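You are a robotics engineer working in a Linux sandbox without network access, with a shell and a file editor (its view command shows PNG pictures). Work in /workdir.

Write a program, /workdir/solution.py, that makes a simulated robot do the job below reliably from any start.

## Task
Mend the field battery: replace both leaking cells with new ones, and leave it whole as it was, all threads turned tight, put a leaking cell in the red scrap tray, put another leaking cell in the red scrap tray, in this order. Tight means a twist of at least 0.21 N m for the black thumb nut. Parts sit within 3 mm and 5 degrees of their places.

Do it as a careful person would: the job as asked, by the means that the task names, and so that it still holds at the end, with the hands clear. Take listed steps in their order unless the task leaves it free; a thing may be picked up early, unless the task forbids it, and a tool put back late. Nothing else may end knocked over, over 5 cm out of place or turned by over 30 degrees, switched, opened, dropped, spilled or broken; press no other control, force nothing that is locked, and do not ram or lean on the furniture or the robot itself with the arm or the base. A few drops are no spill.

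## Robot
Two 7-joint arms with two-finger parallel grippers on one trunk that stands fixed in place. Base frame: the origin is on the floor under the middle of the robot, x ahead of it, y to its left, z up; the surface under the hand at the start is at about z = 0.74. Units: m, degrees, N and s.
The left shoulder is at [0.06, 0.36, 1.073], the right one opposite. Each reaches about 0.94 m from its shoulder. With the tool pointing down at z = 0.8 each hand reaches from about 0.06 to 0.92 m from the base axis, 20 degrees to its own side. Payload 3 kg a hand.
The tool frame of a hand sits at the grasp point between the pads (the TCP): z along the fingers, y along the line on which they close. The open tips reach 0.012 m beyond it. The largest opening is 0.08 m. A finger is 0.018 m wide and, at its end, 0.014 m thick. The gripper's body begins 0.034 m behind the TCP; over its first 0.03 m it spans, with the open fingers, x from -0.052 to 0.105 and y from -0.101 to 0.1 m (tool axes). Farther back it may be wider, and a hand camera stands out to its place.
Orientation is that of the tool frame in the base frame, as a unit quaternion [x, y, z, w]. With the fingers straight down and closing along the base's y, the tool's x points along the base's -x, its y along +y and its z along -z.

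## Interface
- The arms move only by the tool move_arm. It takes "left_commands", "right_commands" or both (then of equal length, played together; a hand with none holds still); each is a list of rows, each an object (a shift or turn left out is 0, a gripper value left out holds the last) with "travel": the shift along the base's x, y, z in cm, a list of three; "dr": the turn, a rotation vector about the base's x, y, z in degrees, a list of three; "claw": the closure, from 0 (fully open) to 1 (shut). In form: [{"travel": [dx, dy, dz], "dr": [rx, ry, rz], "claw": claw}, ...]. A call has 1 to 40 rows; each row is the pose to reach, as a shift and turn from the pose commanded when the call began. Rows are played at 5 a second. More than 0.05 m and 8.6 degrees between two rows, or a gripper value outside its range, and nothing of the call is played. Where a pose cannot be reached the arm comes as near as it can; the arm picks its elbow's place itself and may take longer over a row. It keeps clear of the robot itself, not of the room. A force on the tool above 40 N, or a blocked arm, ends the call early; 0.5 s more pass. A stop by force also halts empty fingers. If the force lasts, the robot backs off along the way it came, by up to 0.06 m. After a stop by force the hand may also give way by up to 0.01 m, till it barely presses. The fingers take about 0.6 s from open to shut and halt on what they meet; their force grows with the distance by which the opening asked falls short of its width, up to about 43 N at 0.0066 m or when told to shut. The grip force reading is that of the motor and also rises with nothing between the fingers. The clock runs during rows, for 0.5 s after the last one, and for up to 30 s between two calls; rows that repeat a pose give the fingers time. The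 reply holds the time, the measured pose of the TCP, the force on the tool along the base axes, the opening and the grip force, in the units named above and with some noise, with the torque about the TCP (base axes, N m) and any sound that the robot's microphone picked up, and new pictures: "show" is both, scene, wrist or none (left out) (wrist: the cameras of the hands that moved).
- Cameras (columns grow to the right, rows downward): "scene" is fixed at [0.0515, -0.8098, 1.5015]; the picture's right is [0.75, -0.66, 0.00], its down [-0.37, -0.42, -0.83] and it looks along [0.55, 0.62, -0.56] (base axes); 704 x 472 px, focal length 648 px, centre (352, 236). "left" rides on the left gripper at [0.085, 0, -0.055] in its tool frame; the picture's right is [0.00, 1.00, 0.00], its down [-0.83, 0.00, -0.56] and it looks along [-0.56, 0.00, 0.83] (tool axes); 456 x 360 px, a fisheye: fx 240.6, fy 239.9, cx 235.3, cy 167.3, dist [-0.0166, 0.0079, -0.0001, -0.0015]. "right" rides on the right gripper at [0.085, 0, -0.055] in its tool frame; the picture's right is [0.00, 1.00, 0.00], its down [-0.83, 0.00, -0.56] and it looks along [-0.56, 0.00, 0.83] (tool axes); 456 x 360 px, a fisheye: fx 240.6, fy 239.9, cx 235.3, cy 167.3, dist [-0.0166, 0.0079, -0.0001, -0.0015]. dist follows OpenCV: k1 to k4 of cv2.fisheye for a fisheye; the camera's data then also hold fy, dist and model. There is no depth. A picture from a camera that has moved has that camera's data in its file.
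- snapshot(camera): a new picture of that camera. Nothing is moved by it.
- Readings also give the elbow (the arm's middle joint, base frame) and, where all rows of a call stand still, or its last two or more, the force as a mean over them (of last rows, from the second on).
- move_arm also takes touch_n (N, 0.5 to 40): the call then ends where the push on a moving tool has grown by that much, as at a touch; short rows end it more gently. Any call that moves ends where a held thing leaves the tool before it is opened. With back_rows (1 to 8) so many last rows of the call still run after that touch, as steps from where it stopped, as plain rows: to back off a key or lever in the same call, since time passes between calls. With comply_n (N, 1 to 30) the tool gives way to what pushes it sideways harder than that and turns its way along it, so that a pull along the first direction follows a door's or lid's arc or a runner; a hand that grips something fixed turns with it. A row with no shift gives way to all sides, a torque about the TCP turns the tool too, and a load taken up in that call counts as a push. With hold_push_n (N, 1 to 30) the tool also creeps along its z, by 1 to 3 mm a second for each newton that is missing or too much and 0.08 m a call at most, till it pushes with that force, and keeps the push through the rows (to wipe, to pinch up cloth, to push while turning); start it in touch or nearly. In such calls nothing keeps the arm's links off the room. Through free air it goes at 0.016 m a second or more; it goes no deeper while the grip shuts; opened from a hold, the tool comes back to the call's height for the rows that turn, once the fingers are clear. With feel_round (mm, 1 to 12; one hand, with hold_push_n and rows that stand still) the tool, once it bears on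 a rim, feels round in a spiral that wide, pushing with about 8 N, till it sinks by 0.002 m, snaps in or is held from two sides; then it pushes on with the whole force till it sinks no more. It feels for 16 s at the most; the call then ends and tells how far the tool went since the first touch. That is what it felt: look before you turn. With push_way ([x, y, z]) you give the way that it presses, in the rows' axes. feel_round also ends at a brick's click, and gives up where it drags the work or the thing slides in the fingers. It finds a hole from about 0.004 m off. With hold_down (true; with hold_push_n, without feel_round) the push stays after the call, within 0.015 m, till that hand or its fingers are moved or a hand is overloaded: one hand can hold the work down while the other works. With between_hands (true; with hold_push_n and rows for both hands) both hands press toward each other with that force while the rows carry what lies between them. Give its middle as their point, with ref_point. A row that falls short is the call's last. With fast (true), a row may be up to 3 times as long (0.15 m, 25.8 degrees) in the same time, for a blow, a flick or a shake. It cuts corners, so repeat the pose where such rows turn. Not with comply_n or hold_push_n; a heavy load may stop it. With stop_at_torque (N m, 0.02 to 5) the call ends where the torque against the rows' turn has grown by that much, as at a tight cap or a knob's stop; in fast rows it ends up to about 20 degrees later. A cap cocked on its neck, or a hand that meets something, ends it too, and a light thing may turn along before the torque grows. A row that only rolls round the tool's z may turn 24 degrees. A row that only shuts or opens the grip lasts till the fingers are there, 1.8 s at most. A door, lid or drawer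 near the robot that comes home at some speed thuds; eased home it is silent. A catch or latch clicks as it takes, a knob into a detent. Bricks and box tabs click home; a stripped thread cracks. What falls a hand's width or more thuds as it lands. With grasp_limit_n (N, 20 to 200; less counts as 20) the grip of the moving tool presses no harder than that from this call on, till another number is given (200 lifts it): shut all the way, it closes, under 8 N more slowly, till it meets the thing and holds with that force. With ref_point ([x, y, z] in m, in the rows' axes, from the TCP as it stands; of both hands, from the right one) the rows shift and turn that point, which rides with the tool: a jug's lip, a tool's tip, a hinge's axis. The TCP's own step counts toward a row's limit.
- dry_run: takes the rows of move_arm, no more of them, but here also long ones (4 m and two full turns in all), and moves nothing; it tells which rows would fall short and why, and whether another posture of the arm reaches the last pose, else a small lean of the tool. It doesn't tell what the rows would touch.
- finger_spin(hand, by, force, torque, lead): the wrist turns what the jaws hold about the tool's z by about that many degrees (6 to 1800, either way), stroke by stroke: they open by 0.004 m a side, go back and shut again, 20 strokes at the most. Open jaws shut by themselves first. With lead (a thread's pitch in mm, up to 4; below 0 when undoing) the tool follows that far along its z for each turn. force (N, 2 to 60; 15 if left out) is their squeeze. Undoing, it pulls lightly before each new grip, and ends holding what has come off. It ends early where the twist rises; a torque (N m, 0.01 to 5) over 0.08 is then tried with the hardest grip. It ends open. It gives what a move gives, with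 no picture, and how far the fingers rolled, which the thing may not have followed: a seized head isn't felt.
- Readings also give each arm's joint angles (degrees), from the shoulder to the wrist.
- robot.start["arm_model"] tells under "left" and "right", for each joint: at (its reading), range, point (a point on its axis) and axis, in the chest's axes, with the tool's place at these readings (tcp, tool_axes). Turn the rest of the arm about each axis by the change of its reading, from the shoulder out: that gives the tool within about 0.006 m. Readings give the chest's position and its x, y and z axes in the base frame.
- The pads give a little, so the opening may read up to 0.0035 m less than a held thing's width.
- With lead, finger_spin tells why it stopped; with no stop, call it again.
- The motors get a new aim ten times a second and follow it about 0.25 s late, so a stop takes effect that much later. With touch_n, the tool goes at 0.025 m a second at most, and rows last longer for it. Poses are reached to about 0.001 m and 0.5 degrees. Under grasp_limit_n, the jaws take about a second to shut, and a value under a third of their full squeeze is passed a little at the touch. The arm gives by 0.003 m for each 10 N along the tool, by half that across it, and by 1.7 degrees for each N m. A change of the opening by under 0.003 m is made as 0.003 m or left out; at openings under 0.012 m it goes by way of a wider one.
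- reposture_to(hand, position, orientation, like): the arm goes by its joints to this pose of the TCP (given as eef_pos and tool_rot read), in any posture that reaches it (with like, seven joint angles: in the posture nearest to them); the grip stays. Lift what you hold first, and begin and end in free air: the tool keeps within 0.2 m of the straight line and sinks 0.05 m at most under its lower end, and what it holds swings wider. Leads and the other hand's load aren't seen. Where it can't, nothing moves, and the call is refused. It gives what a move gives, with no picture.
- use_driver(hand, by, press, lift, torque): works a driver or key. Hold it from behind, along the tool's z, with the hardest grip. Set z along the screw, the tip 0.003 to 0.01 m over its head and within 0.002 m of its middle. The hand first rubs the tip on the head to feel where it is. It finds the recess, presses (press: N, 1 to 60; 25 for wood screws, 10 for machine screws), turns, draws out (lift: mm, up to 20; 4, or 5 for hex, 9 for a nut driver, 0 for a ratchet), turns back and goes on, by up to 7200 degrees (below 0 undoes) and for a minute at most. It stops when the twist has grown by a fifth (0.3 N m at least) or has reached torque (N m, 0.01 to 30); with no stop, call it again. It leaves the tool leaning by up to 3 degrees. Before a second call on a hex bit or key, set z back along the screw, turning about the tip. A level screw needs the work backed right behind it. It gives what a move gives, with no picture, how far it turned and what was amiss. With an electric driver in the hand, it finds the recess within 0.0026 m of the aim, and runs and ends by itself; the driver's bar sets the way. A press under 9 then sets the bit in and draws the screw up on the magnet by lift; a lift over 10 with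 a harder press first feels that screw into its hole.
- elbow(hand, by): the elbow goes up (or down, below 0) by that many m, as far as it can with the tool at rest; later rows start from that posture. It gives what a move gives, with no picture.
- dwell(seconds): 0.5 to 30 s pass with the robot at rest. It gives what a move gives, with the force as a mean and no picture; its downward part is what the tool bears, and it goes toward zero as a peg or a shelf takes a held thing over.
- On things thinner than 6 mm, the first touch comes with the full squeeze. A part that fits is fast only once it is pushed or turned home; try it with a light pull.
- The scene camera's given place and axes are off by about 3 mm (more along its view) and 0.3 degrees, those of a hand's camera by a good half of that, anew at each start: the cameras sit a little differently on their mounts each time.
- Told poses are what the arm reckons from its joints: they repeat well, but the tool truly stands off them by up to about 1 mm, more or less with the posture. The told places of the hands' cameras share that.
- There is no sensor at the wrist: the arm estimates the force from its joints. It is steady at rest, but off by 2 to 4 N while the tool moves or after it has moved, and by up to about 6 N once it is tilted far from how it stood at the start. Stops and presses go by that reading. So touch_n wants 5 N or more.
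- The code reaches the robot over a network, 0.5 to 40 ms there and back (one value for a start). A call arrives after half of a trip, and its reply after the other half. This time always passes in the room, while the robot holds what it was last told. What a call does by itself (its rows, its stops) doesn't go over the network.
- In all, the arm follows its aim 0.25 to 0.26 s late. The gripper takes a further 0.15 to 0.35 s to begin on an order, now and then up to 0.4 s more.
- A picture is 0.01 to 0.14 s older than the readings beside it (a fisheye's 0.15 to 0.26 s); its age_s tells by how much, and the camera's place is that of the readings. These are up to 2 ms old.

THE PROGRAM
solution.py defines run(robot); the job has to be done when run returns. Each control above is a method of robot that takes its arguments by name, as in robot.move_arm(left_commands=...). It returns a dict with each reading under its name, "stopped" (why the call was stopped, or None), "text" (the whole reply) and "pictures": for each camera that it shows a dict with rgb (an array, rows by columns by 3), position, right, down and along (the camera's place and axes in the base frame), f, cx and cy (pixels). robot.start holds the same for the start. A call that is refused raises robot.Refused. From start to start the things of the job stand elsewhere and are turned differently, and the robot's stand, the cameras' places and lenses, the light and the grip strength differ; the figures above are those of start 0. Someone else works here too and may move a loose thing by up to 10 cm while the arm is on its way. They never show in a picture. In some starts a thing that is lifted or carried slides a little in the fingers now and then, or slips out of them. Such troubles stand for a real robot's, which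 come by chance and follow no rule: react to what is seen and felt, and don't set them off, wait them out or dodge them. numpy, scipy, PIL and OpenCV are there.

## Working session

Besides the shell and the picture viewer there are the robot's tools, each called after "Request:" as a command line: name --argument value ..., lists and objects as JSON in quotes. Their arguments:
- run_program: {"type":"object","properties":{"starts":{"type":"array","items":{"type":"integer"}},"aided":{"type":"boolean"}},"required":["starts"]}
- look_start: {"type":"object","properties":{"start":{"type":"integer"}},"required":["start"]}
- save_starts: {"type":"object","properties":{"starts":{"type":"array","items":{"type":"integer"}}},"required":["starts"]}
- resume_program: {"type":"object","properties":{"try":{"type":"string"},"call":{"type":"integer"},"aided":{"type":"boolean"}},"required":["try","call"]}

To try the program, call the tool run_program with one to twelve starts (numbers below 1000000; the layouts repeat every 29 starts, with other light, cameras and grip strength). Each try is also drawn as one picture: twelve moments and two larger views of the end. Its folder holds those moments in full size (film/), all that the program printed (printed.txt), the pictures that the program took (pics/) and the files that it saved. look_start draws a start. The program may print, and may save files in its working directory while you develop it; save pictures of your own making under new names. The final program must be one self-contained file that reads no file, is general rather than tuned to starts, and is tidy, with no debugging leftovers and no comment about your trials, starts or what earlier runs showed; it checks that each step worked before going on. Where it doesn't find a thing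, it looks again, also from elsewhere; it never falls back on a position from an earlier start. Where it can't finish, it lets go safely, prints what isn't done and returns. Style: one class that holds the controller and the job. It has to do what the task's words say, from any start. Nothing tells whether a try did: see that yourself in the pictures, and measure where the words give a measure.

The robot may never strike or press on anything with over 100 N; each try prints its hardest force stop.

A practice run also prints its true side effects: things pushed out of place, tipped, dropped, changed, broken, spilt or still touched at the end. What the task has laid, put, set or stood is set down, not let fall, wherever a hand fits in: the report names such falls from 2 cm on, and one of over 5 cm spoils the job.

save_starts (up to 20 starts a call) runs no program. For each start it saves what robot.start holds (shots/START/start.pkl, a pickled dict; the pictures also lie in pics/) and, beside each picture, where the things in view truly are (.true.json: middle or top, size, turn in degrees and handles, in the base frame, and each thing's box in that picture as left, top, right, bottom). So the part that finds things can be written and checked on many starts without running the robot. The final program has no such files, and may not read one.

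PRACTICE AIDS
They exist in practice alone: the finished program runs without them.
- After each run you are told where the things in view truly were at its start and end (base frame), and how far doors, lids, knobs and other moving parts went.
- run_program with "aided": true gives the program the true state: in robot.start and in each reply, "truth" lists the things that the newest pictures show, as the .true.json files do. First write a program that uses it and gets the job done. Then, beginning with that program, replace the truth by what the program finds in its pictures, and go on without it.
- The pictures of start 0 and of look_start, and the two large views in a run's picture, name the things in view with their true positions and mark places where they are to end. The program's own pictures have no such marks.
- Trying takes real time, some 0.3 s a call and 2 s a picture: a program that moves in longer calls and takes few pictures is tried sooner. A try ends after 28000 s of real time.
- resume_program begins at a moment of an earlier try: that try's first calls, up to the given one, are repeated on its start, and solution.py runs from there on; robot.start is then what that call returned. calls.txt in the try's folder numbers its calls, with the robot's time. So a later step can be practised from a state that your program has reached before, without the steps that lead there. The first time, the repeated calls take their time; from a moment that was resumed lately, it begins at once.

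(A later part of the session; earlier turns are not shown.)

Request:
run_program --starts '[84,85,86,87,88,89,90,91,92,93,94,112]'

```text
start 84: the program ran to its end; ended at 932 s after 618 calls; force stops 0; side effects: none; picture: runs/047_start84/film.png
truly, at the start (base frame, m): blue dry cell middle [0.685, 0.115, 0.778], turned -90.0 degrees; blue dry cell middle [0.685, 0.069, 0.778], turned -90.0 degrees; blue dry cell middle [0.81, -0.266, 0.77], turned 178.0 degrees; blue dry cell middle [0.676, -0.262, 0.776], turned -106.0 degrees; blue dry cell middle [0.685, -0.069, 0.778], turned -90.0 degrees; blue dry cell middle [0.685, -0.115, 0.778], turned -90.0 degrees; yellow cell link middle [0.685, 0.092, 0.819], turned -90.0 degrees; yellow cell link middle [0.685, 0.0, 0.819], turned -90.0 degrees; yellow cell link middle [0.685, -0.092, 0.819], turned -90.0 degrees; clamp bar middle [0.685, 0.0, 0.82], turned -90.0 degrees; black thumb nut middle [0.685, 0.16, 0.833], turned -90.0 degrees; black thumb nut middle [0.685, -0.16, 0.833], turned -90.0 degrees; leaking cell middle [0.685, 0.023, 0.778], turned -90.0 degrees; leaking cell middle [0.685, -0.023, 0.778], turned -90.0 degrees; cells scrap top [0.644, 0.278, 0.744], turned -62.0 degrees; red scrap tray middle [0.644, 0.278, 0.76], turned -62.0 degrees
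truly, at the end (base frame, m): blue dry cell middle [0.686, 0.115, 0.778], turned -90.0 degrees; blue dry cell middle [0.686, 0.069, 0.778], turned -90.0 degrees; blue dry cell middle [0.686, 0.023, 0.778], turned 148.0 degrees; blue dry cell middle [0.685, -0.023, 0.778], turned -76.0 degrees; blue dry cell middle [0.685, -0.069, 0.778], turned -90.0 degrees; blue dry cell middle [0.685, -0.115, 0.778], turned -90.0 degrees; yellow cell link middle [0.686, 0.092, 0.819], turned -91.0 degrees; yellow cell link middle [0.685, 0.0, 0.819], turned -91.0 degrees; yellow cell link middle [0.685, -0.092, 0.819], turned -91.0 degrees; clamp bar middle [0.685, 0.001, 0.82], turned -90.0 degrees; black thumb nut middle [0.687, 0.161, 0.833], turned 2.0 degrees; black thumb nut middle [0.685, -0.159, 0.833], turned 135.0 degrees; leaking cell middle [0.63, 0.305, 0.774], turned -81.0 degrees; leaking cell middle [0.653, 0.257, 0.774], turned -90.0 degrees; cells scrap top [0.644, 0.278, 0.744], turned -62.0 degrees; red scrap tray middle [0.644, 0.278, 0.76], turned -62.0 degrees
A nut is tight at 0.48 N m.
A nut is tight at 0.47 N m.
The battery is mended, both cells are in the tray.

start 85: the program ran to its end; ended at 972 s after 664 calls; force stops 0; side effects: none; picture: runs/047_start85/film.png
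truly, at the start (base frame, m): blue dry cell middle [0.635, 0.065, 0.778], turned -90.0 degrees; blue dry cell middle [0.635, 0.019, 0.778], turned -90.0 degrees; blue dry cell middle [0.642, -0.316, 0.77], turned 115.0 degrees; blue dry cell middle [0.511, -0.214, 0.776], turned -59.0 degrees; blue dry cell middle [0.635, -0.119, 0.778], turned -90.0 degrees; blue dry cell middle [0.635, -0.165, 0.778], turned -90.0 degrees; yellow cell link middle [0.635, 0.042, 0.819], turned -90.0 degrees; yellow cell link middle [0.635, -0.05, 0.819], turned -90.0 degrees; yellow cell link middle [0.635, -0.142, 0.819], turned -90.0 degrees; clamp bar middle [0.635, -0.05, 0.82], turned -90.0 degrees; black thumb nut middle [0.635, 0.11, 0.833], turned -90.0 degrees; black thumb nut middle [0.635, -0.21, 0.833], turned -90.0 degrees; leaking cell middle [0.635, -0.027, 0.778], turned -90.0 degrees; leaking cell middle [0.635, -0.073, 0.778], turned -90.0 degrees; cells scrap top [0.643, 0.234, 0.744], turned -70.0 degrees; spare cell block middle [0.528, -0.241, 0.755], turned -59.0 degrees
truly, at the end (base frame, m): blue dry cell middle [0.633, 0.065, 0.778], turned -90.0 degrees; blue dry cell middle [0.633, 0.019, 0.778], turned -90.0 degrees; blue dry cell middle [0.633, -0.027, 0.778], turned 56.0 degrees; blue dry cell middle [0.632, -0.073, 0.778], turned -57.0 degrees; blue dry cell middle [0.632, -0.119, 0.778], turned -90.0 degrees; blue dry cell middle [0.632, -0.165, 0.778], turned -90.0 degrees; yellow cell link middle [0.632, 0.042, 0.819], turned -90.0 degrees; yellow cell link middle [0.632, -0.049, 0.819], turned -90.0 degrees; yellow cell link middle [0.631, -0.142, 0.819], turned -90.0 degrees; clamp bar middle [0.632, -0.049, 0.82], turned -90.0 degrees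; black thumb nut middle [0.634, 0.111, 0.833], turned 22.0 degrees; black thumb nut middle [0.632, -0.209, 0.833], turned 141.0 degrees; leaking cell middle [0.635, 0.263, 0.774], turned -90.0 degrees; leaking cell middle [0.651, 0.211, 0.774], turned -60.0 degrees; cells scrap top [0.643, 0.234, 0.744], turned -70.0 degrees; spare cell block middle [0.527, -0.242, 0.755], turned -58.0 degrees
Trouble: the new cell slipped out of the fingers.
A nut is tight at 0.45 N m.
A nut is tight at 0.45 N m.
The battery is mended, both cells are in the tray.

start 86: the program ran to its end; ended at 923 s after 621 calls; force stops 0; side effects: none; picture: runs/047_start86/film.png
truly, at the start (base frame, m): blue dry cell middle [0.585, 0.115, 0.778], turned -90.0 degrees; blue dry cell middle [0.585, 0.069, 0.778], turned -90.0 degrees; blue dry cell middle [0.681, -0.099, 0.77], turned 31.0 degrees; blue dry cell middle [0.662, -0.266, 0.776], turned -107.0 degrees; blue dry cell middle [0.585, -0.069, 0.778], turned -90.0 degrees; blue dry cell middle [0.585, -0.115, 0.778], turned -90.0 degrees; yellow cell link middle [0.585, 0.092, 0.819], turned -90.0 degrees; yellow cell link middle [0.585, 0.0, 0.819], turned -90.0 degrees; yellow cell link middle [0.585, -0.092, 0.819], turned -90.0 degrees; clamp bar middle [0.585, 0.0, 0.82], turned -90.0 degrees; black thumb nut middle [0.585, 0.16, 0.833], turned -90.0 degrees; black thumb nut middle [0.585, -0.16, 0.833], turned -90.0 degrees; leaking cell middle [0.585, 0.023, 0.778], turned -90.0 degrees; leaking cell middle [0.585, -0.023, 0.778], turned -90.0 degrees; cells scrap top [0.52, 0.294, 0.744], turned -103.0 degrees; red scrap tray middle [0.52, 0.294, 0.76], turned -103.0 degrees
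truly, at the end (base frame, m): blue dry cell middle [0.585, 0.114, 0.778], turned -90.0 degrees; blue dry cell middle [0.585, 0.068, 0.778], turned -90.0 degrees; blue dry cell middle [0.584, 0.022, 0.778], turned -14.0 degrees; blue dry cell middle [0.584, -0.024, 0.778], turned -106.0 degrees; blue dry cell middle [0.584, -0.07, 0.778], turned -90.0 degrees; blue dry cell middle [0.583, -0.116, 0.778], turned -90.0 degrees; yellow cell link middle [0.584, 0.091, 0.819], turned -91.0 degrees; yellow cell link middle [0.583, -0.001, 0.819], turned -90.0 degrees; yellow cell link middle [0.583, -0.093, 0.819], turned -90.0 degrees; clamp bar middle [0.584, 0.0, 0.82], turned -90.0 degrees; black thumb nut middle [0.585, 0.159, 0.833], turned 24.0 degrees; black thumb nut middle [0.584, -0.161, 0.833], turned 125.0 degrees; leaking cell middle [0.526, 0.322, 0.774], turned -89.0 degrees; leaking cell middle [0.513, 0.271, 0.774], turned -76.0 degrees; cells scrap top [0.52, 0.294, 0.744], turned -103.0 degrees; red scrap tray middle [0.52, 0.294, 0.76], turned -103.0 degrees
A nut is tight at 0.43 N m.
A nut is tight at 0.54 N m.
The battery is mended, both cells are in the tray.

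start 87: the program ran to its end; ended at 1318 s after 947 calls; force stops 0; side effects: cells leaky1 on the floor; picture: runs/047_start87/film.png
truly, at the start (base frame, m): blue dry cell middle [0.685, 0.015, 0.778], turned -90.0 degrees; blue dry cell middle [0.685, -0.031, 0.778], turned -90.0 degrees; blue dry cell middle [0.593, -0.238, 0.77], turned 37.0 degrees; blue dry cell middle [0.781, -0.253, 0.776], turned -74.0 degrees; blue dry cell middle [0.685, -0.169, 0.778], turned -90.0 degrees; blue dry cell middle [0.685, -0.215, 0.778], turned -90.0 degrees; yellow cell link middle [0.685, -0.008, 0.819], turned -90.0 degrees; yellow cell link middle [0.685, -0.1, 0.819], turned -90.0 degrees; yellow cell link middle [0.685, -0.192, 0.819], turned -90.0 degrees; clamp bar middle [0.685, -0.1, 0.82], turned -90.0 degrees; black thumb nut middle [0.685, 0.06, 0.833], turned -90.0 degrees; black thumb nut middle [0.685, -0.26, 0.833], turned -90.0 degrees; leaking cell middle [0.685, -0.077, 0.778], turned -90.0 degrees; leaking cell middle [0.685, -0.123, 0.778], turned -90.0 degrees; cells scrap top [0.665, 0.204, 0.744], turned -123.0 degrees; cell holder middle [0.685, -0.1, 0.789], turned -90.0 degrees
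truly, at the end (base frame, m): blue dry cell middle [0.682, 0.017, 0.778], turned -94.0 degrees; blue dry cell middle [0.679, -0.029, 0.778], turned -94.0 degrees; blue dry cell middle [0.676, -0.074, 0.778], turned 97.0 degrees; blue dry cell middle [0.673, -0.12, 0.778], turned -123.0 degrees; blue dry cell middle [0.669, -0.167, 0.778], turned -94.0 degrees; blue dry cell middle [0.666, -0.213, 0.778], turned -94.0 degrees; yellow cell link middle [0.68, -0.007, 0.819], turned -94.0 degrees; yellow cell link middle [0.674, -0.098, 0.819], turned -94.0 degrees; yellow cell link middle [0.667, -0.19, 0.819], turned -94.0 degrees; clamp bar middle [0.674, -0.098, 0.82], turned -94.0 degrees; black thumb nut middle [0.686, 0.062, 0.833], turned 46.0 degrees; black thumb nut middle [0.663, -0.257, 0.833], turned 138.0 degrees; leaking cell middle [0.544, 0.289, 0.77], turned -90.0 degrees; cells scrap top [0.665, 0.204, 0.744], turned -123.0 degrees
A nut is tight at 0.47 N m.
A nut is tight at 0.47 N m.
Trouble: the leaking cell is not where it was.
Trouble: the leaking cell is not where it was.
Trouble: the leaking cell is out of reach.
Trouble: the leaking cell is not where it was.
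Trouble: the leaking cell is out of reach.
Trouble: the leaking cell had to be moved clear first.
Trouble: the leaking cell is not where it was.
Trouble: the leaking cell is not where it was.
Trouble: something is in the way to the leaking cell.
Trouble: the leaking cell is not where it was.
Trouble: the leaking cell is out of reach.
Trouble: something is in the way to the leaking cell.
Giving up: the leaking cell could not be put in place.
Not done: put a leaking cell in the tray; put another leaking cell in the tray.

start 88: the program ran to its end; ended at 925 s after 606 calls; force stops 0; side effects: none; picture: runs/047_start88/film.png
truly, at the start (base frame, m): blue dry cell middle [0.585, 0.115, 0.778], turned -90.0 degrees; blue dry cell middle [0.585, 0.069, 0.778], turned -90.0 degrees; blue dry cell middle [0.591, -0.35, 0.77], turned -65.0 degrees; blue dry cell middle [0.511, -0.297, 0.776], turned -99.0 degrees; blue dry cell middle [0.585, -0.069, 0.778], turned -90.0 degrees; blue dry cell middle [0.585, -0.115, 0.778], turned -90.0 degrees; yellow cell link middle [0.585, 0.092, 0.819], turned -90.0 degrees; yellow cell link middle [0.585, 0.0, 0.819], turned -90.0 degrees; yellow cell link middle [0.585, -0.092, 0.819], turned -90.0 degrees; clamp bar middle [0.585, 0.0, 0.82], turned -90.0 degrees; black thumb nut middle [0.585, 0.16, 0.833], turned -90.0 degrees; black thumb nut middle [0.585, -0.16, 0.833], turned -90.0 degrees; leaking cell middle [0.585, 0.023, 0.778], turned -90.0 degrees; leaking cell middle [0.585, -0.023, 0.778], turned -90.0 degrees; cells scrap top [0.5, 0.282, 0.744], turned -123.0 degrees; red scrap tray middle [0.5, 0.282, 0.76], turned -123.0 degrees
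truly, at the end (base frame, m): blue dry cell middle [0.586, 0.115, 0.778], turned -90.0 degrees; blue dry cell middle [0.585, 0.069, 0.778], turned -90.0 degrees; blue dry cell middle [0.585, 0.023, 0.778], turned -110.0 degrees; blue dry cell middle [0.585, -0.023, 0.778], turned -100.0 degrees; blue dry cell middle [0.584, -0.069, 0.778], turned -90.0 degrees; blue dry cell middle [0.584, -0.115, 0.778], turned -90.0 degrees; yellow cell link middle [0.586, 0.092, 0.819], turned -90.0 degrees; yellow cell link middle [0.585, 0.001, 0.819], turned -90.0 degrees; yellow cell link middle [0.585, -0.092, 0.819], turned -91.0 degrees; clamp bar middle [0.585, 0.001, 0.82], turned -90.0 degrees; black thumb nut middle [0.586, 0.16, 0.833], turned -79.0 degrees; black thumb nut middle [0.583, -0.16, 0.833], turned 45.0 degrees; leaking cell middle [0.516, 0.307, 0.774], turned -89.0 degrees; leaking cell middle [0.486, 0.263, 0.774], turned -44.0 degrees; cells scrap top [0.5, 0.282, 0.744], turned -123.0 degrees; spare cell block middle [0.505, -0.329, 0.755], turned -99.0 degrees
A nut is tight at 0.51 N m.
A nut is tight at 0.40 N m.
The battery is mended, both cells are in the tray.

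start 89: the program ran to its end; ended at 1006 s after 650 calls; force stops 0; side effects: none; picture: runs/047_start89/film.png
truly, at the start (base frame, m): blue dry cell middle [0.635, 0.115, 0.778], turned -90.0 degrees; blue dry cell middle [0.635, 0.069, 0.778], turned -90.0 degrees; blue dry cell middle [0.701, -0.274, 0.77], turned -118.0 degrees; blue dry cell middle [0.589, -0.272, 0.776], turned -103.0 degrees; blue dry cell middle [0.635, -0.069, 0.778], turned -90.0 degrees; blue dry cell middle [0.635, -0.115, 0.778], turned -90.0 degrees; yellow cell link middle [0.635, 0.092, 0.819], turned -90.0 degrees; yellow cell link middle [0.635, 0.0, 0.819], turned -90.0 degrees; yellow cell link middle [0.635, -0.092, 0.819], turned -90.0 degrees; clamp bar middle [0.635, 0.0, 0.82], turned -90.0 degrees; black thumb nut middle [0.635, 0.16, 0.833], turned -90.0 degrees; black thumb nut middle [0.635, -0.16, 0.833], turned -90.0 degrees; leaking cell middle [0.635, 0.023, 0.778], turned -90.0 degrees; leaking cell middle [0.635, -0.023, 0.778], turned -90.0 degrees; cells scrap top [0.662, 0.292, 0.744], turned -126.0 degrees; spare cell block middle [0.582, -0.303, 0.755], turned -103.0 degrees
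truly, at the end (base frame, m): blue dry cell middle [0.633, 0.114, 0.778], turned -90.0 degrees; blue dry cell middle [0.633, 0.069, 0.778], turned -90.0 degrees; blue dry cell middle [0.633, 0.022, 0.778], turned -119.0 degrees; blue dry cell middle [0.633, -0.024, 0.778], turned -89.0 degrees; blue dry cell middle [0.632, -0.07, 0.778], turned -90.0 degrees; blue dry cell middle [0.632, -0.115, 0.778], turned -90.0 degrees; yellow cell link middle [0.632, 0.091, 0.819], turned -91.0 degrees; yellow cell link middle [0.632, -0.001, 0.819], turned -89.0 degrees; yellow cell link middle [0.631, -0.093, 0.819], turned -90.0 degrees; clamp bar middle [0.632, -0.001, 0.82], turned -90.0 degrees; black thumb nut middle [0.634, 0.16, 0.833], turned -173.0 degrees; black thumb nut middle [0.632, -0.16, 0.833], turned 124.0 degrees; leaking cell middle [0.677, 0.316, 0.774], turned -105.0 degrees; leaking cell middle [0.644, 0.271, 0.774], turned -61.0 degrees; cells scrap top [0.662, 0.292, 0.744], turned -126.0 degrees; spare cell block middle [0.582, -0.303, 0.755], turned -103.0 degrees
Trouble: the link slipped out of the fingers.
A nut is tight at 0.41 N m.
A nut is tight at 0.44 N m.
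The battery is mended, both cells are in the tray.

start 90: the program ran to its end; ended at 1055 s after 699 calls; force stops 0; side effects: none; picture: runs/047_start90/film.png
truly, at the start (base frame, m): blue dry cell middle [0.635, 0.115, 0.778], turned -90.0 degrees; blue dry cell middle [0.635, 0.069, 0.778], turned -90.0 degrees; blue dry cell middle [0.733, -0.036, 0.77], turned -55.0 degrees; blue dry cell middle [0.48, -0.173, 0.776], turned -59.0 degrees; blue dry cell middle [0.635, -0.069, 0.778], turned -90.0 degrees; blue dry cell middle [0.635, -0.115, 0.778], turned -90.0 degrees; yellow cell link middle [0.635, 0.092, 0.819], turned -90.0 degrees; yellow cell link middle [0.635, 0.0, 0.819], turned -90.0 degrees; yellow cell link middle [0.635, -0.092, 0.819], turned -90.0 degrees; clamp bar middle [0.635, 0.0, 0.82], turned -90.0 degrees; black thumb nut middle [0.635, 0.16, 0.833], turned -90.0 degrees; black thumb nut middle [0.635, -0.16, 0.833], turned -90.0 degrees; leaking cell middle [0.635, 0.023, 0.778], turned -90.0 degrees; leaking cell middle [0.635, -0.023, 0.778], turned -90.0 degrees; cells scrap top [0.508, 0.181, 0.744], turned -116.0 degrees; red scrap tray middle [0.508, 0.181, 0.76], turned -116.0 degrees
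truly, at the end (base frame, m): blue dry cell middle [0.634, 0.116, 0.778], turned -90.0 degrees; blue dry cell middle [0.634, 0.07, 0.778], turned -90.0 degrees; blue dry cell middle [0.634, 0.024, 0.778], turned -145.0 degrees; blue dry cell middle [0.634, -0.022, 0.778], turned -30.0 degrees; blue dry cell middle [0.633, -0.068, 0.778], turned -90.0 degrees; blue dry cell middle [0.633, -0.114, 0.778], turned -90.0 degrees; yellow cell link middle [0.635, 0.093, 0.819], turned -91.0 degrees; yellow cell link middle [0.634, 0.001, 0.819], turned -91.0 degrees; yellow cell link middle [0.633, -0.091, 0.819], turned -90.0 degrees; clamp bar middle [0.634, 0.001, 0.82], turned -90.0 degrees; black thumb nut middle [0.634, 0.161, 0.833], turned -55.0 degrees; black thumb nut middle [0.632, -0.159, 0.833], turned 21.0 degrees; leaking cell middle [0.519, 0.206, 0.774], turned -89.0 degrees; leaking cell middle [0.494, 0.158, 0.774], turned -75.0 degrees; cells scrap top [0.508, 0.181, 0.744], turned -116.0 degrees; spare cell block middle [0.496, -0.2, 0.755], turned -59.0 degrees
Trouble: the bar slipped out of the fingers.
Trouble: the bar slipped out of the fingers.
A nut is tight at 0.53 N m.
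A nut is tight at 0.45 N m.
The battery is mended, both cells are in the tray.

start 91: the program ran to its end; ended at 912 s after 605 calls; force stops 0; side effects: none; picture: runs/047_start91/film.png
truly, at the start (base frame, m): blue dry cell middle [0.585, 0.165, 0.778], turned -90.0 degrees; blue dry cell middle [0.585, 0.119, 0.778], turned -90.0 degrees; blue dry cell middle [0.627, -0.263, 0.77], turned 161.0 degrees; blue dry cell middle [0.486, -0.156, 0.776], turned -106.0 degrees; blue dry cell middle [0.585, -0.019, 0.778], turned -90.0 degrees; blue dry cell middle [0.585, -0.065, 0.778], turned -90.0 degrees; yellow cell link middle [0.585, 0.142, 0.819], turned -90.0 degrees; yellow cell link middle [0.585, 0.05, 0.819], turned -90.0 degrees; yellow cell link middle [0.585, -0.042, 0.819], turned -90.0 degrees; clamp bar middle [0.585, 0.05, 0.82], turned -90.0 degrees; black thumb nut middle [0.585, 0.21, 0.833], turned -90.0 degrees; black thumb nut middle [0.585, -0.11, 0.833], turned -90.0 degrees; leaking cell middle [0.585, 0.073, 0.778], turned -90.0 degrees; leaking cell middle [0.585, 0.027, 0.778], turned -90.0 degrees; cells scrap top [0.552, 0.383, 0.744], turned -87.0 degrees; red scrap tray middle [0.552, 0.383, 0.76], turned -87.0 degrees
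truly, at the end (base frame, m): blue dry cell middle [0.584, 0.165, 0.778], turned -90.0 degrees; blue dry cell middle [0.584, 0.119, 0.778], turned -90.0 degrees; blue dry cell middle [0.584, 0.073, 0.778], turned 116.0 degrees; blue dry cell middle [0.584, 0.027, 0.778], turned -77.0 degrees; blue dry cell middle [0.583, -0.019, 0.778], turned -90.0 degrees; blue dry cell middle [0.583, -0.065, 0.778], turned -90.0 degrees; yellow cell link middle [0.585, 0.142, 0.819], turned -91.0 degrees; yellow cell link middle [0.585, 0.05, 0.819], turned -89.0 degrees; yellow cell link middle [0.584, -0.041, 0.819], turned -90.0 degrees; clamp bar middle [0.584, 0.05, 0.82], turned -90.0 degrees; black thumb nut middle [0.585, 0.21, 0.833], turned 116.0 degrees; black thumb nut middle [0.583, -0.11, 0.833], turned 61.0 degrees; leaking cell middle [0.55, 0.41, 0.774], turned -89.0 degrees; leaking cell middle [0.554, 0.357, 0.774], turned -90.0 degrees; cells scrap top [0.552, 0.383, 0.744], turned -87.0 degrees; red scrap tray middle [0.552, 0.383, 0.76], turned -87.0 degrees
A nut is tight at 0.42 N m.
A nut is tight at 0.37 N m.
The battery is mended, both cells are in the tray.

start 92: the program ran to its end; ended at 920 s after 605 calls; force stops 0; side effects: none; picture: runs/047_start92/film.png
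truly, at the start (base frame, m): blue dry cell middle [0.685, 0.065, 0.778], turned -90.0 degrees; blue dry cell middle [0.685, 0.019, 0.778], turned -90.0 degrees; blue dry cell middle [0.681, -0.495, 0.77], turned 7.0 degrees; blue dry cell middle [0.779, -0.195, 0.776], turned -101.0 degrees; blue dry cell middle [0.685, -0.119, 0.778], turned -90.0 degrees; blue dry cell middle [0.685, -0.165, 0.778], turned -90.0 degrees; yellow cell link middle [0.685, 0.042, 0.819], turned -90.0 degrees; yellow cell link middle [0.685, -0.05, 0.819], turned -90.0 degrees; yellow cell link middle [0.685, -0.142, 0.819], turned -90.0 degrees; clamp bar middle [0.685, -0.05, 0.82], turned -90.0 degrees; black thumb nut middle [0.685, 0.11, 0.833], turned -90.0 degrees; black thumb nut middle [0.685, -0.21, 0.833], turned -90.0 degrees; leaking cell middle [0.685, -0.027, 0.778], turned -90.0 degrees; leaking cell middle [0.685, -0.073, 0.778], turned -90.0 degrees; cells scrap top [0.558, 0.237, 0.744], turned -82.0 degrees; red scrap tray middle [0.558, 0.237, 0.76], turned -82.0 degrees
truly, at the end (base frame, m): blue dry cell middle [0.684, 0.067, 0.778], turned -90.0 degrees; blue dry cell middle [0.684, 0.021, 0.778], turned -90.0 degrees; blue dry cell middle [0.684, -0.025, 0.778], turned -21.0 degrees; blue dry cell middle [0.684, -0.071, 0.778], turned -146.0 degrees; blue dry cell middle [0.684, -0.117, 0.778], turned -90.0 degrees; blue dry cell middle [0.684, -0.163, 0.778], turned -90.0 degrees; yellow cell link middle [0.683, 0.044, 0.819], turned -90.0 degrees; yellow cell link middle [0.684, -0.048, 0.819], turned -89.0 degrees; yellow cell link middle [0.684, -0.14, 0.819], turned -90.0 degrees; clamp bar middle [0.683, -0.048, 0.82], turned -90.0 degrees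; black thumb nut middle [0.684, 0.112, 0.833], turned 21.0 degrees; black thumb nut middle [0.684, -0.208, 0.833], turned 123.0 degrees; leaking cell middle [0.553, 0.265, 0.774], turned -91.0 degrees; leaking cell middle [0.56, 0.213, 0.774], turned -105.0 degrees; cells scrap top [0.558, 0.237, 0.744], turned -82.0 degrees; red scrap tray middle [0.558, 0.237, 0.76], turned -82.0 degrees
A nut is tight at 0.44 N m.
A nut is tight at 0.46 N m.
The battery is mended, both cells are in the tray.

start 93: the program ran to its end; ended at 916 s after 603 calls; force stops 0; side effects: none; picture: runs/047_start93/film.png
truly, at the start (base frame, m): blue dry cell middle [0.585, 0.165, 0.778], turned -90.0 degrees; blue dry cell middle [0.585, 0.119, 0.778], turned -90.0 degrees; blue dry cell middle [0.618, -0.32, 0.77], turned -89.0 degrees; blue dry cell middle [0.538, -0.207, 0.776], turned -114.0 degrees; blue dry cell middle [0.585, -0.019, 0.778], turned -90.0 degrees; blue dry cell middle [0.585, -0.065, 0.778], turned -90.0 degrees; yellow cell link middle [0.585, 0.142, 0.819], turned -90.0 degrees; yellow cell link middle [0.585, 0.05, 0.819], turned -90.0 degrees; yellow cell link middle [0.585, -0.042, 0.819], turned -90.0 degrees; clamp bar middle [0.585, 0.05, 0.82], turned -90.0 degrees; black thumb nut middle [0.585, 0.21, 0.833], turned -90.0 degrees; black thumb nut middle [0.585, -0.11, 0.833], turned -90.0 degrees; leaking cell middle [0.585, 0.073, 0.778], turned -90.0 degrees; leaking cell middle [0.585, 0.027, 0.778], turned -90.0 degrees; cells scrap top [0.547, 0.334, 0.744], turned 17.0 degrees; spare cell block middle [0.525, -0.237, 0.755], turned -114.0 degrees
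truly, at the end (base frame, m): blue dry cell middle [0.585, 0.167, 0.778], turned -90.0 degrees; blue dry cell middle [0.585, 0.121, 0.778], turned -90.0 degrees; blue dry cell middle [0.584, 0.074, 0.778], turned -89.0 degrees; blue dry cell middle [0.585, 0.029, 0.778], turned -84.0 degrees; blue dry cell middle [0.584, -0.017, 0.778], turned -90.0 degrees; blue dry cell middle [0.584, -0.063, 0.778], turned -90.0 degrees; yellow cell link middle [0.586, 0.144, 0.819], turned -90.0 degrees; yellow cell link middle [0.585, 0.052, 0.819], turned -90.0 degrees; yellow cell link middle [0.584, -0.04, 0.819], turned -91.0 degrees; clamp bar middle [0.585, 0.052, 0.82], turned -90.0 degrees; black thumb nut middle [0.585, 0.212, 0.833], turned 90.0 degrees; black thumb nut middle [0.583, -0.108, 0.833], turned 40.0 degrees; leaking cell middle [0.572, 0.343, 0.774], turned -134.0 degrees; leaking cell middle [0.52, 0.33, 0.774], turned -89.0 degrees; cells scrap top [0.547, 0.334, 0.744], turned 17.0 degrees; red scrap tray middle [0.547, 0.334, 0.76], turned 17.0 degrees
A nut is tight at 0.59 N m.
A nut is tight at 0.71 N m.
The battery is mended, both cells are in the tray.

start 94: the program ran to its end; ended at 939 s after 626 calls; force stops 0; side effects: none; picture: runs/047_start94/film.png
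truly, at the start (base frame, m): blue dry cell middle [0.635, 0.065, 0.778], turned -90.0 degrees; blue dry cell middle [0.635, 0.019, 0.778], turned -90.0 degrees; blue dry cell middle [0.467, -0.303, 0.77], turned -91.0 degrees; blue dry cell middle [0.744, -0.338, 0.776], turned -68.0 degrees; blue dry cell middle [0.635, -0.119, 0.778], turned -90.0 degrees; blue dry cell middle [0.635, -0.165, 0.778], turned -90.0 degrees; yellow cell link middle [0.635, 0.042, 0.819], turned -90.0 degrees; yellow cell link middle [0.635, -0.05, 0.819], turned -90.0 degrees; yellow cell link middle [0.635, -0.142, 0.819], turned -90.0 degrees; clamp bar middle [0.635, -0.05, 0.82], turned -90.0 degrees; black thumb nut middle [0.635, 0.11, 0.833], turned -90.0 degrees; black thumb nut middle [0.635, -0.21, 0.833], turned -90.0 degrees; leaking cell middle [0.635, -0.027, 0.778], turned -90.0 degrees; leaking cell middle [0.635, -0.073, 0.778], turned -90.0 degrees; cells scrap top [0.668, 0.286, 0.744], turned -84.0 degrees; red scrap tray middle [0.668, 0.286, 0.76], turned -84.0 degrees
truly, at the end (base frame, m): blue dry cell middle [0.635, 0.066, 0.778], turned -90.0 degrees; blue dry cell middle [0.635, 0.02, 0.778], turned -90.0 degrees; blue dry cell middle [0.634, -0.026, 0.778], turned -77.0 degrees; blue dry cell middle [0.634, -0.072, 0.778], turned -83.0 degrees; blue dry cell middle [0.634, -0.118, 0.778], turned -90.0 degrees; blue dry cell middle [0.634, -0.164, 0.778], turned -90.0 degrees; yellow cell link middle [0.634, 0.043, 0.819], turned -90.0 degrees; yellow cell link middle [0.634, -0.049, 0.819], turned -90.0 degrees; yellow cell link middle [0.633, -0.141, 0.819], turned -90.0 degrees; clamp bar middle [0.634, -0.048, 0.82], turned -90.0 degrees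; black thumb nut middle [0.636, 0.111, 0.833], turned 23.0 degrees; black thumb nut middle [0.633, -0.209, 0.833], turned 125.0 degrees; leaking cell middle [0.665, 0.313, 0.774], turned -88.0 degrees; leaking cell middle [0.669, 0.261, 0.774], turned -112.0 degrees; cells scrap top [0.668, 0.286, 0.744], turned -84.0 degrees; red scrap tray middle [0.668, 0.286, 0.76], turned -84.0 degrees
A nut is tight at 0.43 N m.
A nut is tight at 0.38 N m.
The battery is mended, both cells are in the tray.

start 112: the program ran to its end; ended at 942 s after 609 calls; force stops 0; side effects: none; picture: runs/047_start112/film.png
truly, at the start (base frame, m): blue dry cell middle [0.685, 0.115, 0.778], turned -90.0 degrees; blue dry cell middle [0.685, 0.069, 0.778], turned -90.0 degrees; blue dry cell middle [0.536, -0.194, 0.77], turned -69.0 degrees; blue dry cell middle [0.723, -0.287, 0.776], turned -58.0 degrees; blue dry cell middle [0.685, -0.069, 0.778], turned -90.0 degrees; blue dry cell middle [0.685, -0.115, 0.778], turned -90.0 degrees; yellow cell link middle [0.685, 0.092, 0.819], turned -90.0 degrees; yellow cell link middle [0.685, 0.0, 0.819], turned -90.0 degrees; yellow cell link middle [0.685, -0.092, 0.819], turned -90.0 degrees; clamp bar middle [0.685, 0.0, 0.82], turned -90.0 degrees; black thumb nut middle [0.685, 0.16, 0.833], turned -90.0 degrees; black thumb nut middle [0.685, -0.16, 0.833], turned -90.0 degrees; leaking cell middle [0.685, 0.023, 0.778], turned -90.0 degrees; leaking cell middle [0.685, -0.023, 0.778], turned -90.0 degrees; cells scrap top [0.557, 0.301, 0.744], turned -120.0 degrees; red scrap tray middle [0.557, 0.301, 0.76], turned -120.0 degrees
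truly, at the end (base frame, m): blue dry cell middle [0.683, 0.115, 0.778], turned -90.0 degrees; blue dry cell middle [0.683, 0.069, 0.778], turned -90.0 degrees; blue dry cell middle [0.683, 0.023, 0.778], turned -84.0 degrees; blue dry cell middle [0.683, -0.024, 0.778], turned -28.0 degrees; blue dry cell middle [0.683, -0.069, 0.778], turned -90.0 degrees; blue dry cell middle [0.683, -0.115, 0.778], turned -90.0 degrees; yellow cell link middle [0.684, 0.092, 0.819], turned -90.0 degrees; yellow cell link middle [0.683, 0.0, 0.819], turned -90.0 degrees; yellow cell link middle [0.683, -0.092, 0.819], turned -90.0 degrees; clamp bar middle [0.683, 0.0, 0.82], turned -90.0 degrees; black thumb nut middle [0.683, 0.16, 0.833], turned -96.0 degrees; black thumb nut middle [0.683, -0.16, 0.833], turned 48.0 degrees; leaking cell middle [0.571, 0.326, 0.774], turned -91.0 degrees; leaking cell middle [0.545, 0.28, 0.774], turned -44.0 degrees; cells scrap top [0.557, 0.301, 0.744], turned -120.0 degrees; red scrap tray middle [0.557, 0.301, 0.76], turned -120.0 degrees
A nut is tight at 0.59 N m.
A nut is tight at 0.52 N m.
The battery is mended, both cells are in the tray.
```

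```bash
cd /workdir; cp solution.py solution_047.py; cp -r src src_047; ls runs/047_start87; ls runs/047_start87/pics | tail -60; cat runs/047_start87/printed.txt | tail -40
```

```text
calls.txt
film
film.png
pics
printed.txt
solution.py
890_right.json
890_right.png
893_right.json
893_right.png
896_right.json
896_right.png
898_right.json
898_right.png
902_left.json
902_left.png
904_left.json
904_left.png
907_left.json
907_left.png
909_left.json
909_left.png
911_left.json
911_left.png
913_left.json
913_left.png
917_right.json
917_right.png
919_right.json
919_right.png
921_right.json
921_right.png
923_right.json
923_right.png
927_right.json
927_right.png
931_right.json
931_right.png
937_right.json
937_right.png
940_right.json
940_right.png
943_right.json
943_right.png
946_right.json
946_right.png
949_right.json
949_right.png
951_right.json
951_right.png
955_left.json
955_left.png
957_left.json
957_left.png
983_right.json
983_right.png
985_right.json
985_right.png
989_left.json
989_left.png
991_left.json
991_left.png
996_right.json
996_right.png
999_right.json
999_right.png
A nut is tight at 0.47 N m.
A nut is tight at 0.47 N m.
Trouble: the leaking cell is not where it was.
Trouble: the leaking cell is not where it was.
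Trouble: the leaking cell is out of reach.
Trouble: the leaking cell is not where it was.
Trouble: the leaking cell is out of reach.
Trouble: the leaking cell had to be moved clear first.
Trouble: the leaking cell is not where it was.
Trouble: the leaking cell is not where it was.
Trouble: something is in the way to the leaking cell.
Trouble: the leaking cell is not where it was.
Trouble: the leaking cell is out of reach.
Trouble: something is in the way to the leaking cell.
Giving up: the leaking cell could not be put in place.
Not done: put a leaking cell in the tray; put another leaking cell in the tray.
```

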